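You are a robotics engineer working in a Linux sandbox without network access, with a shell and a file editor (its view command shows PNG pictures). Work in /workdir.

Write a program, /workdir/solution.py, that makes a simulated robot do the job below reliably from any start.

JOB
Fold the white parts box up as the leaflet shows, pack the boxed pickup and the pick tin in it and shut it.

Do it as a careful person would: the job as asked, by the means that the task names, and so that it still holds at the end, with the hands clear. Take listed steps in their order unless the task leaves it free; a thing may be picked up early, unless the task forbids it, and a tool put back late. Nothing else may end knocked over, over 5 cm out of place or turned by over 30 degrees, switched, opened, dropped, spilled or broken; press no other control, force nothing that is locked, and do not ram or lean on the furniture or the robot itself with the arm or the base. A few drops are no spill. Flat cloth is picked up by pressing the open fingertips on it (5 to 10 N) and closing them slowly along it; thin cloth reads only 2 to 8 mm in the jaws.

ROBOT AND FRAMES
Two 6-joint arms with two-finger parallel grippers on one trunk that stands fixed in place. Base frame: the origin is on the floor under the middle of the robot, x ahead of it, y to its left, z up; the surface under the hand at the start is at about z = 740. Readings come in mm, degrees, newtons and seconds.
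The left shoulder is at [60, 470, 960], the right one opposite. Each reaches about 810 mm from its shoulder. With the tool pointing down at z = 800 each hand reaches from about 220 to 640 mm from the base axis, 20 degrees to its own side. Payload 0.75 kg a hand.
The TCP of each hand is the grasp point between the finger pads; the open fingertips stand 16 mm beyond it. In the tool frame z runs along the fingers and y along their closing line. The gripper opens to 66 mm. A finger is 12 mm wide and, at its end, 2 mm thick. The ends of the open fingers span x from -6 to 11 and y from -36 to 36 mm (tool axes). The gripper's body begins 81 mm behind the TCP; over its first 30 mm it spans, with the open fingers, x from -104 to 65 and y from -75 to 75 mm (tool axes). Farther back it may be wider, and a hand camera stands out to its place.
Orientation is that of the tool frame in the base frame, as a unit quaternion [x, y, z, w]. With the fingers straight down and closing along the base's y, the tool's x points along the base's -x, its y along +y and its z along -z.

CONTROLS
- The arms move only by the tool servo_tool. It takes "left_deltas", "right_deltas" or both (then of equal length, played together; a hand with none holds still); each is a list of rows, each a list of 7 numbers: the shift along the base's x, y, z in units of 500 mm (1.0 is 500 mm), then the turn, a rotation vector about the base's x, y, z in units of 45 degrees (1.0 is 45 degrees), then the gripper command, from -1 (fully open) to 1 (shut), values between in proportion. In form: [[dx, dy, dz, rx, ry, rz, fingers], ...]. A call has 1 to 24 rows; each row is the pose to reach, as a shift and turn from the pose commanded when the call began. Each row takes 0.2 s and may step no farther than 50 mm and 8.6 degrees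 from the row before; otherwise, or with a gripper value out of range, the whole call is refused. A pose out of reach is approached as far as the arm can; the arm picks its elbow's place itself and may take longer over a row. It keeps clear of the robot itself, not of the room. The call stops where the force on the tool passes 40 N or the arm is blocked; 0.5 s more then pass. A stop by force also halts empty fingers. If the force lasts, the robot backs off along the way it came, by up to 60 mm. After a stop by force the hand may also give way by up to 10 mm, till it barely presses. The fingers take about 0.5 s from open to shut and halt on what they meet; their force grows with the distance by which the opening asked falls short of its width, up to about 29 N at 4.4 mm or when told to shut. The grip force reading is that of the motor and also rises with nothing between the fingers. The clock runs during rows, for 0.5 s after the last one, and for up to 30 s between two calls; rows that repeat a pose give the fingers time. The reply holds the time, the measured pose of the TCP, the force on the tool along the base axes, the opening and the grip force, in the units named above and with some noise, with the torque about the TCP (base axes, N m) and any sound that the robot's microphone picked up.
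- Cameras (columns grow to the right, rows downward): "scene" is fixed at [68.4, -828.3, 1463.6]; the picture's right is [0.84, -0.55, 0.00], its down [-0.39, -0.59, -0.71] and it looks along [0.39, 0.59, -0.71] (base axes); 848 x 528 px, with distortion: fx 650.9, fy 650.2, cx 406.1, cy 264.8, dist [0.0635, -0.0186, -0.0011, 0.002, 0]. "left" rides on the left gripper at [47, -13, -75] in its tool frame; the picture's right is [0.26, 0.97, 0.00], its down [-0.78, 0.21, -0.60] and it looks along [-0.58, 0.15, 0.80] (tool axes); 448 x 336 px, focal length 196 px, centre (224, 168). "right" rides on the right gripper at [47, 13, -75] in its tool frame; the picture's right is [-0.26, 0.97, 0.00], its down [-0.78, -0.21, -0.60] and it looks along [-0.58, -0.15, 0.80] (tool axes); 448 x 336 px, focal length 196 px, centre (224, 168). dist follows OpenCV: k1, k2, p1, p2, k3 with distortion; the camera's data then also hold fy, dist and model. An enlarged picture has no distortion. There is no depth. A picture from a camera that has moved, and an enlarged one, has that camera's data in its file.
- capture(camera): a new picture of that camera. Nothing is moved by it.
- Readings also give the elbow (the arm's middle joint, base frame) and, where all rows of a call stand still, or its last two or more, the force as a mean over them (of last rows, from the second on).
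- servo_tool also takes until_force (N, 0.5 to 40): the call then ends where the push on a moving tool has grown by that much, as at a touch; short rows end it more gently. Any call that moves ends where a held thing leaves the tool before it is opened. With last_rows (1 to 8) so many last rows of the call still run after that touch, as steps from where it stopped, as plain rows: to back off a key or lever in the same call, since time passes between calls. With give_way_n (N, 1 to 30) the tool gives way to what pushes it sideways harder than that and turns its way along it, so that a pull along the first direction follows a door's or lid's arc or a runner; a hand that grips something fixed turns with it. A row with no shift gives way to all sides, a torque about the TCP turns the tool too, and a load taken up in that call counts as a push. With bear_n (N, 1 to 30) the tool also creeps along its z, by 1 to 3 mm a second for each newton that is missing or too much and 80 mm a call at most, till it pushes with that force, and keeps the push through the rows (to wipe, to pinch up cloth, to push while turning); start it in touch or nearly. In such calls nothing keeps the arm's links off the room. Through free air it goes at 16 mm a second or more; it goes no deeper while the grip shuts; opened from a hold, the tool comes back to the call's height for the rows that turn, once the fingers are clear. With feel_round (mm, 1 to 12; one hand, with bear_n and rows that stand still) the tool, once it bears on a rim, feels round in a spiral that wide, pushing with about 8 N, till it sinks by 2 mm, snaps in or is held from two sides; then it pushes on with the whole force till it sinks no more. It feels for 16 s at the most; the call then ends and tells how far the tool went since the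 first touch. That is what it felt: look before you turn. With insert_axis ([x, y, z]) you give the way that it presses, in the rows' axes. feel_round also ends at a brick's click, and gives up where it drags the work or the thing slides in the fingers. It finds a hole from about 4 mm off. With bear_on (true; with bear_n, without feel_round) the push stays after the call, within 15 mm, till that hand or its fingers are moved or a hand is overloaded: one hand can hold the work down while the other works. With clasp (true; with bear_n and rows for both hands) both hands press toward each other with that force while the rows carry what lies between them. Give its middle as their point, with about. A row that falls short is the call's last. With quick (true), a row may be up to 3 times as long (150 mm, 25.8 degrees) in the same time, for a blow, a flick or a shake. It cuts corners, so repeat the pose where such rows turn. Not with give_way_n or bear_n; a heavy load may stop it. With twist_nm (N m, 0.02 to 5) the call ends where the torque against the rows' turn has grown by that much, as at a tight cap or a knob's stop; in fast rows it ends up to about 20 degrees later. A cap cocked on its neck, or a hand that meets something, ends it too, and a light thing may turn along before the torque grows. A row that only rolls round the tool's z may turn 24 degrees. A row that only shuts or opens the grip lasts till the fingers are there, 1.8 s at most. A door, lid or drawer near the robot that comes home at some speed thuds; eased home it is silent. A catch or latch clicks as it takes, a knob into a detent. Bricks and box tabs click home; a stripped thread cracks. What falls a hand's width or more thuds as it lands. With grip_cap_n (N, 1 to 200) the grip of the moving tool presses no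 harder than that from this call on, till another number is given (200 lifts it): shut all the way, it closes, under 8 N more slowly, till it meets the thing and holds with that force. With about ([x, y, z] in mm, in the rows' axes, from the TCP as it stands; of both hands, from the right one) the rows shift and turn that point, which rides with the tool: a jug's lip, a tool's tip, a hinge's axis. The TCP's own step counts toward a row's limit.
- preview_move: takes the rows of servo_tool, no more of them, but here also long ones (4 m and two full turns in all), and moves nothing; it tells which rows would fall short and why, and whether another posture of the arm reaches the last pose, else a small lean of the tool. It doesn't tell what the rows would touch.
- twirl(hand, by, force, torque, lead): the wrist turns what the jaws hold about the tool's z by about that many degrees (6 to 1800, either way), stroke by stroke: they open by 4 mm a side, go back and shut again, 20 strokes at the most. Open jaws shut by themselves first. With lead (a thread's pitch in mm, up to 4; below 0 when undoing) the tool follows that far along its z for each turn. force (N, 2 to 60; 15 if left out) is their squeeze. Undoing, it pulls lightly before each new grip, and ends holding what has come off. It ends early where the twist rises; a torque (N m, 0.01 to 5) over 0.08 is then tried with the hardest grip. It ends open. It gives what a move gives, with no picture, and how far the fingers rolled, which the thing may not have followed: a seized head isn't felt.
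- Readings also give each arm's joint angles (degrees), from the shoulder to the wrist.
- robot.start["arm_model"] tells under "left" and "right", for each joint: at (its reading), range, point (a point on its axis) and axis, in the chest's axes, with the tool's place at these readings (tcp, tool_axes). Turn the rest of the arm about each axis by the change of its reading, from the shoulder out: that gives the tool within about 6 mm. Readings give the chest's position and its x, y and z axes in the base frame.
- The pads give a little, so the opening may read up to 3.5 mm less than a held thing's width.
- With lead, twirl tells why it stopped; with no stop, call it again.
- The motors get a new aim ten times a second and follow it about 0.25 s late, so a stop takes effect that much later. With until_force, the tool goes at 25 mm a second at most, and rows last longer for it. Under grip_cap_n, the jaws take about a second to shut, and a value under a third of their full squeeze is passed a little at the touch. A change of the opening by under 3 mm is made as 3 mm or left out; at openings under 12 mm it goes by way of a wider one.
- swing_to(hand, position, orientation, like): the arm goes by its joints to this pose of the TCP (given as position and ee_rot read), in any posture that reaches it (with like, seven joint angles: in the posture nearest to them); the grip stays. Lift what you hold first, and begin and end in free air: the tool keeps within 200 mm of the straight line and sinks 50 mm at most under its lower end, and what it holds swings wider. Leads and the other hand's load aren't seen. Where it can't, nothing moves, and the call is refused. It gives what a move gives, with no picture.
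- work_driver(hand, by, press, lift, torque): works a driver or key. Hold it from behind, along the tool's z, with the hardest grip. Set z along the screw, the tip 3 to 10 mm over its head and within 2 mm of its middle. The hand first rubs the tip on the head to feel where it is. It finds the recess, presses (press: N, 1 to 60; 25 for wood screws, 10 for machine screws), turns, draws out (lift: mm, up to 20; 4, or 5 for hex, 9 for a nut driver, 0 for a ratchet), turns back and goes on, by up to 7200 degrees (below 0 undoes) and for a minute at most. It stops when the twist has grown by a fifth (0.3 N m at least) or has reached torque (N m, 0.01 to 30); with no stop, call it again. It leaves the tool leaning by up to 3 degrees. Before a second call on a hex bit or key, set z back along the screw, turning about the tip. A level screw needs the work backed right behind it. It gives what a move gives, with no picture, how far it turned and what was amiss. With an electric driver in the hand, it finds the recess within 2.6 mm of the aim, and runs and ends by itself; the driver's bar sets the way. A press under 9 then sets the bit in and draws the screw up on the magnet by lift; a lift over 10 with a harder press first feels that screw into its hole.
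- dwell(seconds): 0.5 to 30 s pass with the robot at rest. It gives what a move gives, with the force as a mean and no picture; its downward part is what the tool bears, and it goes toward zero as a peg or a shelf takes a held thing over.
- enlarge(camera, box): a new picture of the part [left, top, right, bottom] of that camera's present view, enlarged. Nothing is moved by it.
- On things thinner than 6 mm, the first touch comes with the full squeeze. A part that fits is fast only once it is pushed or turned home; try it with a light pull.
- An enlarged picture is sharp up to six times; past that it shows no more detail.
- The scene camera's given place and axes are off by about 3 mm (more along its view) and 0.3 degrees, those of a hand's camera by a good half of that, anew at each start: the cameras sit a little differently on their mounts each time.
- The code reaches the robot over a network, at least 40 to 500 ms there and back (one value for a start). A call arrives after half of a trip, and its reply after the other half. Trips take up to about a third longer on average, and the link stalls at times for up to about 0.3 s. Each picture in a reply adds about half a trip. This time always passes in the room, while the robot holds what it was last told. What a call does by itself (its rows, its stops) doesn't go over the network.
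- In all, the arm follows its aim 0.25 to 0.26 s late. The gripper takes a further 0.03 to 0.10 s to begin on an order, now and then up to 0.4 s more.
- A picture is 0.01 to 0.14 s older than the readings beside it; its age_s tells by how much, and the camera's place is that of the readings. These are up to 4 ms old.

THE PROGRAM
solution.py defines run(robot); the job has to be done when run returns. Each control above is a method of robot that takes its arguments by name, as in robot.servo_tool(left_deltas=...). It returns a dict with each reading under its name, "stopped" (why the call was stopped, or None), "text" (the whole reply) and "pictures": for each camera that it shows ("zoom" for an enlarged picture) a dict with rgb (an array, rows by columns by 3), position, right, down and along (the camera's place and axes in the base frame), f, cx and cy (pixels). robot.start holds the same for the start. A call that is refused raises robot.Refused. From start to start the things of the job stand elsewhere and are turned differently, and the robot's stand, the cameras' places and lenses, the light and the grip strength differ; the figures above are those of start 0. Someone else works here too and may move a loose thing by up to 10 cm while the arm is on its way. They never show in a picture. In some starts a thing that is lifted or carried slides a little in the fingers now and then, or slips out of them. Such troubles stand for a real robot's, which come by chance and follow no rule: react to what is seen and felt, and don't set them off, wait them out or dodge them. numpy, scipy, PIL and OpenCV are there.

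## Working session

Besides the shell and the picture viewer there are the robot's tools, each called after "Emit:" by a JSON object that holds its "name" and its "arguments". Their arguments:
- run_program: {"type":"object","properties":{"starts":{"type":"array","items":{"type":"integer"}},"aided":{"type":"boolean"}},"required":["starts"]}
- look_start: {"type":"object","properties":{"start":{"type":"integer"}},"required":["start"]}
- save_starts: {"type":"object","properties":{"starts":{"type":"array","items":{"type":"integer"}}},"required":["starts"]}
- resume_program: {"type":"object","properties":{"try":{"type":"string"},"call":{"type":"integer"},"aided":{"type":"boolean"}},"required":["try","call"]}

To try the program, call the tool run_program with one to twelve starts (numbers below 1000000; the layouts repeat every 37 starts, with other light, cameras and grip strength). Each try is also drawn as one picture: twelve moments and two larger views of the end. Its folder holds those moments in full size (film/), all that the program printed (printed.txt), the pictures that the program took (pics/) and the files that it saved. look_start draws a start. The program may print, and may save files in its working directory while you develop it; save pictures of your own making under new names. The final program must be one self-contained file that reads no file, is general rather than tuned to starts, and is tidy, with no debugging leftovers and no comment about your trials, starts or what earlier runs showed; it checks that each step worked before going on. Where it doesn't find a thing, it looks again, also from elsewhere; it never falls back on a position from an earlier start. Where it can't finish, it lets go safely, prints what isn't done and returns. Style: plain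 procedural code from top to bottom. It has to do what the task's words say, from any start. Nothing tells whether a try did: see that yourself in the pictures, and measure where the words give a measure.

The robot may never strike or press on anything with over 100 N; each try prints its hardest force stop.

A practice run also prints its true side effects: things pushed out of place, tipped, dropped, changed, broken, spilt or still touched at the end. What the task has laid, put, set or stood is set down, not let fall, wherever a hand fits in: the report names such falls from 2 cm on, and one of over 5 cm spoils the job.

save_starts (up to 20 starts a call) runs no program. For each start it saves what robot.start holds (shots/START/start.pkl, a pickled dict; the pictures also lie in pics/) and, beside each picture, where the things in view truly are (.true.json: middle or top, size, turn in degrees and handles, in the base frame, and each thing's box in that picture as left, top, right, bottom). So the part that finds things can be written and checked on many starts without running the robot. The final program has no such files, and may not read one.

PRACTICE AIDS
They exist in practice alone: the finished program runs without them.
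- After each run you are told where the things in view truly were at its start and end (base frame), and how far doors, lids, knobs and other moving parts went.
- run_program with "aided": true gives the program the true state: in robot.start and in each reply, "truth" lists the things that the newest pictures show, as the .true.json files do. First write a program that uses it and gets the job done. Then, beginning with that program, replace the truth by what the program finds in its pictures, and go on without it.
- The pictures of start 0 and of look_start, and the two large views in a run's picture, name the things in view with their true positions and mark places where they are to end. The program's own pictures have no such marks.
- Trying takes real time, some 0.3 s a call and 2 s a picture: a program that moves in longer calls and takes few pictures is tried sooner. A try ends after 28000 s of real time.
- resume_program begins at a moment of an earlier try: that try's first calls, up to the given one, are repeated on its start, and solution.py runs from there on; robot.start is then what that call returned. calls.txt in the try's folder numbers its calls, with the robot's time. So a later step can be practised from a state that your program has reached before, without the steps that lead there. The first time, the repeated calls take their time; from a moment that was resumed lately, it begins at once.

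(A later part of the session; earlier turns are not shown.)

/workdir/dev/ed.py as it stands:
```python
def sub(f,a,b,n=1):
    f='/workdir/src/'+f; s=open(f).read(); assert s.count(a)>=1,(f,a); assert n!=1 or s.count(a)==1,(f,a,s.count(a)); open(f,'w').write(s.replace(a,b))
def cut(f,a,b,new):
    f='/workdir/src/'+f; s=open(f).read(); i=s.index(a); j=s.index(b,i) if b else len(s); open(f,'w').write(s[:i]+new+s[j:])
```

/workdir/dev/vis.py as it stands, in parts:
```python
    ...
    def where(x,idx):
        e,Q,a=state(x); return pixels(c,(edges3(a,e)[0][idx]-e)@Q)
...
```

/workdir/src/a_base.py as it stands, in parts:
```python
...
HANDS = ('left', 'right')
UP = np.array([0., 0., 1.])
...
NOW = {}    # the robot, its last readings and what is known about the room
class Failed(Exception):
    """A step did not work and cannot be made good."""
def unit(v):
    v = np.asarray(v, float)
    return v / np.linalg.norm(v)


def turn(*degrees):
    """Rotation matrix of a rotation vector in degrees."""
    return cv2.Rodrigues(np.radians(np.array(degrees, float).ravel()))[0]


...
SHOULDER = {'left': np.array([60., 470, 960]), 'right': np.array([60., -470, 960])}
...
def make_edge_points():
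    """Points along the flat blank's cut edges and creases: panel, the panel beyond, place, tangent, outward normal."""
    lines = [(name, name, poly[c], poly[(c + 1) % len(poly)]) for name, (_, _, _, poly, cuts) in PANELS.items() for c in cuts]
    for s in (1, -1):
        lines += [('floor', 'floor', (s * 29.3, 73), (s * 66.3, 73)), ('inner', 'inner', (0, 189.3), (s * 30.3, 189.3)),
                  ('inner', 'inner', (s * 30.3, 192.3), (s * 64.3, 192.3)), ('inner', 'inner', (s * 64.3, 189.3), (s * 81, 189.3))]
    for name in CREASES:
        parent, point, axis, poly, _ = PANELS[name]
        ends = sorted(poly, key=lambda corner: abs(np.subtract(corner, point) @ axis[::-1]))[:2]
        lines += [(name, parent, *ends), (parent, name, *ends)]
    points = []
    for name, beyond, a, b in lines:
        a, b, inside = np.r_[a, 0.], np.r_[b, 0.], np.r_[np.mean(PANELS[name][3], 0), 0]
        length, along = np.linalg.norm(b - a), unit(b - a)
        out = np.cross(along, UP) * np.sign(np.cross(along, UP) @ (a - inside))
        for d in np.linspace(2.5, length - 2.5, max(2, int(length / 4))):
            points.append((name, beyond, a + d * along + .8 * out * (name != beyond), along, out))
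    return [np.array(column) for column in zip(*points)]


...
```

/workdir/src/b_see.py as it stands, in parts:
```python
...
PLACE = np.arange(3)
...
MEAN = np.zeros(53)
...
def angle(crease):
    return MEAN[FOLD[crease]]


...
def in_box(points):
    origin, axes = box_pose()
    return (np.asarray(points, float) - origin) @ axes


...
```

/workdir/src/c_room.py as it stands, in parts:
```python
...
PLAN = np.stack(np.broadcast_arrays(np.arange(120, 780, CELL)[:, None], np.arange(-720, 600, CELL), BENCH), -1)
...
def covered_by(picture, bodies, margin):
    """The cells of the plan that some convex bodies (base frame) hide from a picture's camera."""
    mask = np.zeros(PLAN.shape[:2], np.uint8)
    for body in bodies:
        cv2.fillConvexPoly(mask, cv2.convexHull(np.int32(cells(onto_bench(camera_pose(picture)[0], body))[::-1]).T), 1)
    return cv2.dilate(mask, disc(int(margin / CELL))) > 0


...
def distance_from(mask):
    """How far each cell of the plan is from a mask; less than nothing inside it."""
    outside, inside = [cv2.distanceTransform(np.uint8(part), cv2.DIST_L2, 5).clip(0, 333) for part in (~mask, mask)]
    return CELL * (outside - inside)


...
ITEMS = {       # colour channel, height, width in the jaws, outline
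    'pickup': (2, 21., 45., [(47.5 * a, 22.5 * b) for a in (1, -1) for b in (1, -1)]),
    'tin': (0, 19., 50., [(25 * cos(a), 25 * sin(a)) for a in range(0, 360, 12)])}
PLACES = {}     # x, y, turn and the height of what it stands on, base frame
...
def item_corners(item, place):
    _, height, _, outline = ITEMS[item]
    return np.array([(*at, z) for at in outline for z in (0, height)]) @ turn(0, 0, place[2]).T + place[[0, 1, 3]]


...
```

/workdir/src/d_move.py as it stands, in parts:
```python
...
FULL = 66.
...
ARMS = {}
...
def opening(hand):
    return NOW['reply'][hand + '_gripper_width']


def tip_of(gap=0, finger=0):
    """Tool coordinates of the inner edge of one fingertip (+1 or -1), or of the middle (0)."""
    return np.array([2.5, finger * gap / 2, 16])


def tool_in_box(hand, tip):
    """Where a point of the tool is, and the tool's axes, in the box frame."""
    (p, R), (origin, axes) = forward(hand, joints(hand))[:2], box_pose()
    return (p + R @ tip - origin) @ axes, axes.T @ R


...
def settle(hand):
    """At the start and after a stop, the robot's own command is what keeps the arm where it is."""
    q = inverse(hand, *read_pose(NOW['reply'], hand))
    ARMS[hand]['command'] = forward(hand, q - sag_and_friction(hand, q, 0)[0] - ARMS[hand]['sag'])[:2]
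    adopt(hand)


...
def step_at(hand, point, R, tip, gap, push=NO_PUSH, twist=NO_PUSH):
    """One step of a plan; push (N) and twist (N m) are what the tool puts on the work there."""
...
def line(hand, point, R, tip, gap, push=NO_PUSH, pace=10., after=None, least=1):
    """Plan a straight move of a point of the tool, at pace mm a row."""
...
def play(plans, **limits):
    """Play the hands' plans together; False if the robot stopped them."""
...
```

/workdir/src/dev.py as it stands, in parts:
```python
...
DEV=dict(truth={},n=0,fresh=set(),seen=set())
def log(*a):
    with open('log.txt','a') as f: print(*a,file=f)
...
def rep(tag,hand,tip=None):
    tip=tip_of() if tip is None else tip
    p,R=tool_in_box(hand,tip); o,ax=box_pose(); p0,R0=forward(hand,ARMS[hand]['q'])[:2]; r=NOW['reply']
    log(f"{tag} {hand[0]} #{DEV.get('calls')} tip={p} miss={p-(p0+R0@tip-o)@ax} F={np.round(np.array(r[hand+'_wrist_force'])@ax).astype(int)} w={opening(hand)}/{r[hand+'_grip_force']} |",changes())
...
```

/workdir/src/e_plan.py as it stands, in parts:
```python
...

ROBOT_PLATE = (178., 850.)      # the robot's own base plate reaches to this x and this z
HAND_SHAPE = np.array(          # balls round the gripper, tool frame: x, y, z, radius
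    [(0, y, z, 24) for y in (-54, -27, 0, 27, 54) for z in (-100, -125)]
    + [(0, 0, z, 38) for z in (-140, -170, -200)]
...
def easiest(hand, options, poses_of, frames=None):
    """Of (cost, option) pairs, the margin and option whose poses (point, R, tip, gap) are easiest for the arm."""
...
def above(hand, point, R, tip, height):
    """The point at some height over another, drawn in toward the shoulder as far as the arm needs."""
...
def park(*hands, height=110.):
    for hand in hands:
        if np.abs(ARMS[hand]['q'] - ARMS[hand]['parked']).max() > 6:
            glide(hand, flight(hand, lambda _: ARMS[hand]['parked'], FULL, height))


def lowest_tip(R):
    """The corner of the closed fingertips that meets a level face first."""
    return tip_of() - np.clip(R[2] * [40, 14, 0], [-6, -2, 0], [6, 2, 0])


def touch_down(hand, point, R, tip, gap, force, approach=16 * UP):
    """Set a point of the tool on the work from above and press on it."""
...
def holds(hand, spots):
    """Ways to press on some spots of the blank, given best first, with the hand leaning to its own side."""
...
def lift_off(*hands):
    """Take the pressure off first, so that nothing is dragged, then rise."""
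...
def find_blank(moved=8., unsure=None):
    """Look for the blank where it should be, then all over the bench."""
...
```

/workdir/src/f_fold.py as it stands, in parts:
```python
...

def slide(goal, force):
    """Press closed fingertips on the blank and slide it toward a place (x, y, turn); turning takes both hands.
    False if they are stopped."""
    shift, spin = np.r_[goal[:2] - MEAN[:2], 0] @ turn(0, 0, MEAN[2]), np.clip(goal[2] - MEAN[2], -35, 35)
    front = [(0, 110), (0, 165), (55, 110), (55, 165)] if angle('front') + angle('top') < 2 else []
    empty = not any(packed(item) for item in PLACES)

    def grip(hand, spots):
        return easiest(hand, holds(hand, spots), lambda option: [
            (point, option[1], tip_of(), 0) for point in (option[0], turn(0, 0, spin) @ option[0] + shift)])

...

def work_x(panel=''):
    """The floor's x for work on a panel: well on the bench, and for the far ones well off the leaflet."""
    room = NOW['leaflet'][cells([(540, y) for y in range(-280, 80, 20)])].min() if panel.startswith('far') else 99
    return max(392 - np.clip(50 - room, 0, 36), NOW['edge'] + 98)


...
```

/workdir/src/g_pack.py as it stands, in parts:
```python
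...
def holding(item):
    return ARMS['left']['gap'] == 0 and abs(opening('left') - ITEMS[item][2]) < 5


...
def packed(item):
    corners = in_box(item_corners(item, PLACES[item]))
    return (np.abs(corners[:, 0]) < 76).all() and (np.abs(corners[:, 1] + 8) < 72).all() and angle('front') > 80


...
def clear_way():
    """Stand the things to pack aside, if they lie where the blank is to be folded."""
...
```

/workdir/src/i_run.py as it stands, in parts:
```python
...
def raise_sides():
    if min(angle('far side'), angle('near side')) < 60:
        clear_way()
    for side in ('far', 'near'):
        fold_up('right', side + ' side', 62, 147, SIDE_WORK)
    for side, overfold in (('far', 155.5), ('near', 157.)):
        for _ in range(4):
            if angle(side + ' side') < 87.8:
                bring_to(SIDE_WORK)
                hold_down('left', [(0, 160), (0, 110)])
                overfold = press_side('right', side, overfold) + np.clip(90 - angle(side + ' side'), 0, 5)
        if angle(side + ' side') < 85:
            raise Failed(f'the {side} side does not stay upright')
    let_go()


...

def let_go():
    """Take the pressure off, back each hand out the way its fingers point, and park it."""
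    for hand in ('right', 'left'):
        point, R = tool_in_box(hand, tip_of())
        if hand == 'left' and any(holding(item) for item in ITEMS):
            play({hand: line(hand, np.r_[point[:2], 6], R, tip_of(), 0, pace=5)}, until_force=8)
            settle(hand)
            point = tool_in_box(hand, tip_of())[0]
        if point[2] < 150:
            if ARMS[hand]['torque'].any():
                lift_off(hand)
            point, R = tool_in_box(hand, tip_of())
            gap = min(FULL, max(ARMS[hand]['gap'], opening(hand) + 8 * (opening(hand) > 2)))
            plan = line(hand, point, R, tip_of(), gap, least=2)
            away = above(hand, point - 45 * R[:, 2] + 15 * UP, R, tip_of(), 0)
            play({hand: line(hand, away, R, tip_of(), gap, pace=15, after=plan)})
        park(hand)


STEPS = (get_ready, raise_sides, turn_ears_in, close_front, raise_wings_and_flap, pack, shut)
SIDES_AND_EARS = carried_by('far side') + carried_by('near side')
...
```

View /tmp/m0.png

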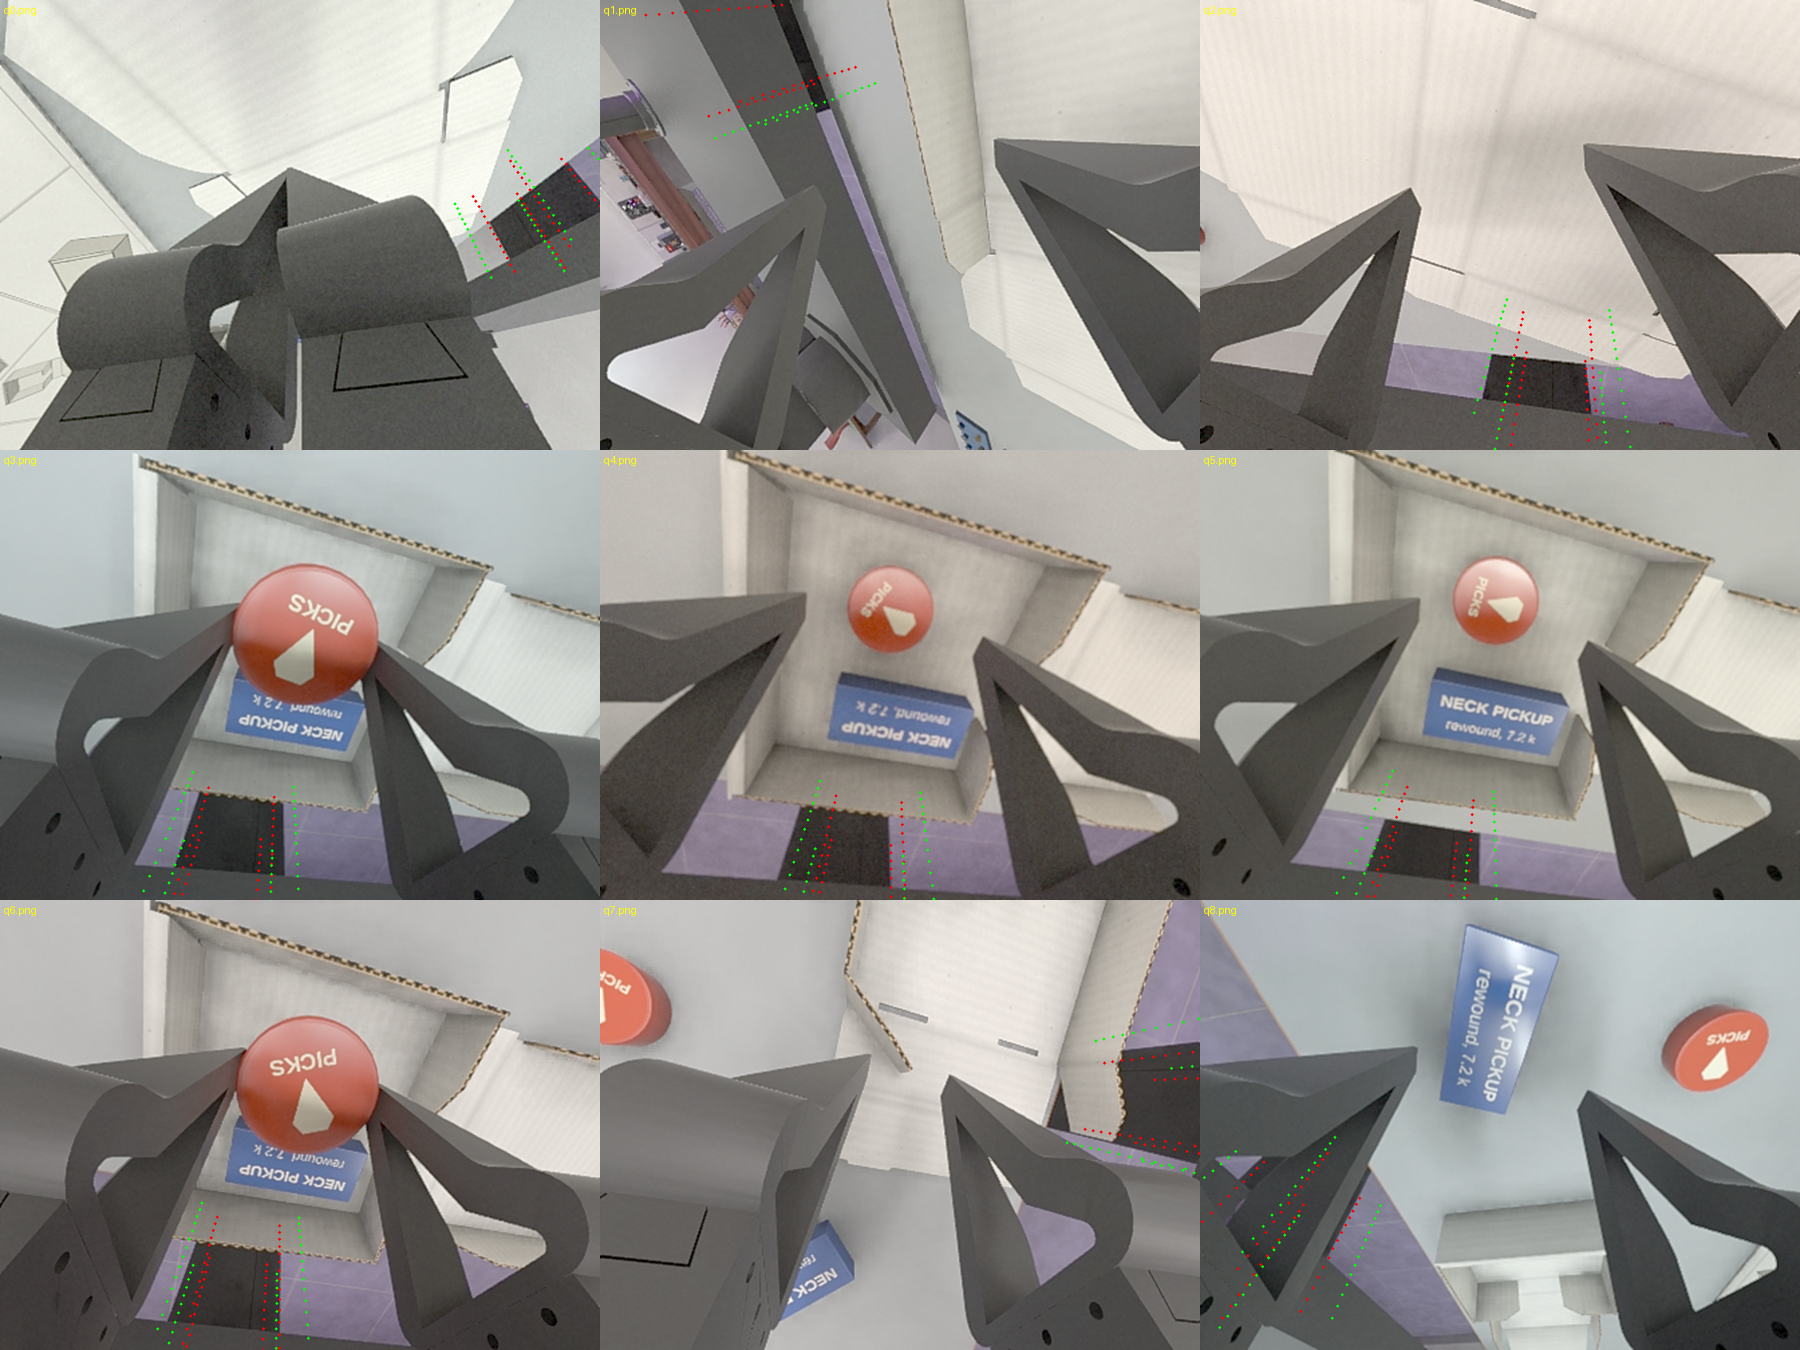

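```bash
cd /workdir; cat dev/room_test.py; cat > /tmp/e.py <<'EOF'
exec(open('/workdir/dev/ed.py').read())
s=open('/workdir/src/f_fold.py').read()
i=s.index('def slide(goal, force):'); j=s.index('def work_x(')
s=s[:i]+'''MIDDLE, HALF_DIAGONAL = np.array([0., -70., 0.]), 272.      # of the flat blank


def grip_for(hand, spots, shift, spin):
    """The margin and the hold with which a hand best slides the blank by one of some spots."""
    return easiest(hand, holds(hand, spots), lambda option: [
        (point, option[1], tip_of(), 0) for point in (option[0], turn(0, 0, spin) @ option[0] + shift)])


def drag(grips, shift, spin, force):
    """Press closed fingertips on the blank and shift and turn it, in its own frame; False if they are stopped."""
    log('  slide', MEAN[:3], shift, spin, {hand: (round(grip[0]), grip[1] and grip[1][0]) for hand, grip in grips.items()})  # DEV
    count, plans = int(max(2, (np.linalg.norm(shift) + 4 * abs(spin)) / 8)), {}
    if min(margin for margin, _ in grips.values()) < 0:
        raise Failed('no hand can slide the box')
    for hand, (_, hold) in grips.items():
        touch_down(hand, *hold, lowest_tip(hold[1]), 0, force)
    for hand, (_, (point, R)) in grips.items():
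        path = [turn(0, 0, part * spin) @ point + part * shift for part in np.linspace(0, 1, count + 1)]
        plans[hand] = [step_at(hand, b, R, lowest_tip(R), 0, force * (.45 * unit(b - a) - UP)) for a, b in zip(path, path[1:])]
        plans[hand].append(step_at(hand, path[-1], R, lowest_tip(R), 0, -force * UP))
    done = play(plans)
    for hand in grips: rep('  slid', hand)  # DEV
    lift_off(*grips)
    if done:
        MEAN[PLACE] += turn(0, 0, MEAN[2]) @ shift + [0, 0, spin]
    return done


def slide(goal, force):
    """Slide the blank toward a place (x, y, turn); turning takes both hands."""
    shift, spin = np.r_[goal[:2] - MEAN[:2], 0] @ turn(0, 0, MEAN[2]), np.clip(goal[2] - MEAN[2], -35, 35)
    front = [(0, 110), (0, 165), (55, 110), (55, 165)] if angle('front') + angle('top') < 2 else []
    empty = not any(packed(item) for item in PLACES)
    grips = {'left': grip_for('left', front + [(0, 20), (35, 20)] * empty, shift, spin),
             'right': grip_for('right', [(0, -210), (0, -160), (35, -210)], shift, spin)}
    if abs(spin) < 2.5 or min(margin for margin, _ in grips.values()) < 3:
        spin, floor = 0., [(0, -20), (35, -20)] * empty
        grips = {'right': grip_for('right', floor + [(0, -160), (0, -210)], shift, spin)}
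        if grips['right'][0] < 3:
            grips = {'left': grip_for('left', floor + front, shift, spin)}
    return drag(grips, shift, spin, force)


def turning_point():
    """A point with room for the blank all round it; its ends may pass under the robot's plate."""
    things = covered_by(NOW['overview'], [item_corners(item, PLACES[item]) for item in PLACES], 3)
    blocked = things | (NOW['room'] < 0) & (PLAN[..., 0] > NOW['edge'] + 25)
    room = np.minimum(distance_from(blocked), np.linalg.norm(PLAN[..., :2], axis=2) - ROBOT_POST) - HALF_DIAGONAL
    handy = (PLAN[..., 0] > max(290, NOW['edge'] + 90)) & (np.abs(PLAN[..., 1]) < 240)
    score = np.where(handy, np.minimum(room, 25) - np.linalg.norm(PLAN[..., :2] - [400, 0], axis=2) / 20, -np.inf)
    cell = np.unravel_index(score.argmax(), score.shape)
    log('  pivot', PLAN[cell], room[cell])  # DEV
    if room[cell] < -10:
        raise Failed('there is no room to turn the box round')
    return PLAN[cell]


def turn_round():
    """Turn a flat blank whose lid lies to the left, stroke by stroke, with a hand on either side of its middle."""
    spots = [(u, v) for u in (-55, 0, 55) for v in range(-260, 170, 35)]
    spots += [(u, v) for u in (-112, 112) for v in (-110, -50, 0, 50)]
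    for _ in range(14):
        if abs(MEAN[2]) < 20:
            return
        away = in_box(turning_point()) - MIDDLE
        spin = np.clip(-MEAN[2], -32, 32) * (np.linalg.norm(away) < 25)
        shift, grips = away + MIDDLE - turn(0, 0, spin) @ MIDDLE, {}
        for hand in HANDS:
            best = MIDDLE + [20, 120 * np.sign(SHOULDER[hand][1]), 0] @ turn(0, 0, MEAN[2] + spin / 2)
            grips[hand] = grip_for(hand, sorted(spots, key=lambda spot: np.linalg.norm(spot - best[:2]))[:4], shift, spin)
        drag(grips, shift, spin, 9)
        park(*HANDS)
        find_blank()
    raise Failed('the box does not turn round')


'''+s[j:]
open('/workdir/src/f_fold.py','w').write(s)
sub('e_plan.py','''ROBOT_PLATE = (178., 850.)      # the robot's own base plate reaches to this x and this z
''','''ROBOT_PLATE = (178., 850.)      # the robot's own base plate reaches to this x and this z
ROBOT_POST = 85.                # the radius of the post under that plate
''')
sub('i_run.py','''        clear_way()
''','''        clear_way()
    if abs(MEAN[2]) > 45:
        turn_round()
''')
s=open('/workdir/src/i_run.py').read()
i=s.index('def let_go():'); j=s.index('STEPS = (')
s=s[:i]+'''def withdraw(hand):
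    """Take the pressure off, back a hand out the way its fingers point, and park it."""
    point, R = tool_in_box(hand, tip_of())
    if hand == 'left' and any(holding(item) for item in ITEMS):
        play({hand: line(hand, np.r_[point[:2], 6], R, tip_of(), 0, pace=5)}, until_force=8)
        settle(hand)
        point = tool_in_box(hand, tip_of())[0]
    if point[2] < 150:
        if ARMS[hand]['torque'].any():
            lift_off(hand)
        point, R = tool_in_box(hand, tip_of())
        gap = min(FULL, max(ARMS[hand]['gap'], opening(hand) + 8 * (opening(hand) > 2)))
        plan = line(hand, point, R, tip_of(), gap, least=2)
        away = above(hand, point - 45 * R[:, 2] + 15 * UP, R, tip_of(), 0)
        play({hand: line(hand, away, R, tip_of(), gap, pace=15, after=plan)})
    park(hand)


def let_go():
    """Withdraw both hands; if the right one is stopped, it goes again once the left is away."""
    with contextlib.suppress(Failed):
        withdraw('right')
    withdraw('left')
    withdraw('right')


'''+s[j:]
open('/workdir/src/i_run.py','w').write(s)
sub('a_base.py',"""('inner', 'inner', (s * 30.3, 192.3), (s * 64.3, 192.3)), ('inner',""","""('inner', 'inner', (s * 30.3, 192.3), (s * 64.3, 192.3)),
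                  ('inner',""")
EOF
python3 /tmp/e.py; sed -n 135,143p src/a_base.py; sh dev/mk.sh
```

```text
import sys,os,pickle,json,time,glob,cv2,numpy as np
sys.path.insert(0,'/workdir'); os.makedirs('/tmp/rt',exist_ok=True); os.chdir('/tmp/rt'); os.system('rm -f /tmp/rt/*')
import solution as S
S.DEV['offline']=True; S.log=lambda *a:None
M,C=S.MEAN.copy(),S.COVARIANCE.copy()
class R: pass
for s in range(20):
    r=R(); r.start=pickle.load(open(f'/workdir/shots/{s}/start.pkl','rb')); S.MEAN[:]=M; S.COVARIANCE[:]=C; S.PLACES.clear()
    S.start_up(r); pic=S.NOW['overview']; T={x['name']:x for x in json.load(open(f'/workdir/shots/{s}/pics/000_scene.true.json'))['things']}
    S.MEAN[:3]=400,-100,0; t=time.time(); c=S.search(pic); t=time.time()-t
    b=T['white parts box']; tr=np.array([*b['centre'][:2],b['yaw']%360-180]); S.MEAN[:3]=c[0]; S.expect(S.PLACE,None,[5,5,2]); ok=S.look([pic])
    out=f'{s} {t:.1f}s {np.array(c[0])-tr} {ok} {S.MEAN[:3]-tr}'
    for it,n in (('pickup','boxed pickup'),('tin','pick tin')):
        for cam,p in (('s',pic),('l',S.prepare(r.start['pictures']['left'],'left')))[::-1]:
            if S.see_item(p,it) and n in T:
                e=S.PLACES[it][:3]-[*T[n]['centre'][:2],T[n]['yaw']]; e[2]=(e[2]+90)%180-90 if it=='pickup' else 0; out+=f' {it[0]}{cam}{np.round(e).astype(int)}'
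            else: out+=f' {it[0]}{cam}-'
    S.map_room(pic); print(out,S.NOW['edge'])
ims=[cv2.imread(f) for f in sorted(glob.glob('s*_room.png'))]
cv2.imwrite('/tmp/m0.png',np.vstack([np.hstack(ims[i:i+4]) for i in range(0,20,4)]))
def make_edge_points():
    """Points along the flat blank's cut edges and creases: panel, the panel beyond, place, tangent, outward normal."""
    lines = [(name, name, poly[c], poly[(c + 1) % len(poly)]) for name, (_, _, _, poly, cuts) in PANELS.items() for c in cuts]
    for s in (1, -1):
        lines += [('floor', 'floor', (s * 29.3, 73), (s * 66.3, 73)), ('inner', 'inner', (0, 189.3), (s * 30.3, 189.3)),
                  ('inner', 'inner', (s * 30.3, 192.3), (s * 64.3, 192.3)),
                  ('inner', 'inner', (s * 64.3, 189.3), (s * 81, 189.3))]
    for name in CREASES:
        parent, point, axis, poly, _ = PANELS[name]
```

```bash
cd /workdir; wc -l src/*.py; cat dev/mk.sh
```

```text
   172 src/a_base.py
   297 src/b_see.py
   185 src/c_room.py
   191 src/d_move.py
   108 src/dev.py
   298 src/e_plan.py
   394 src/f_fold.py
   219 src/g_pack.py
   178 src/h_lid.py
   164 src/i_run.py
     4 src/t_exp.py
  2210 total
cd /workdir
cat src/[a-s]_*.py src/dev.py ${1:-src/t_exp.py} > solution.py
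python3 -c "import ast;ast.parse(open('solution.py').read())"
```

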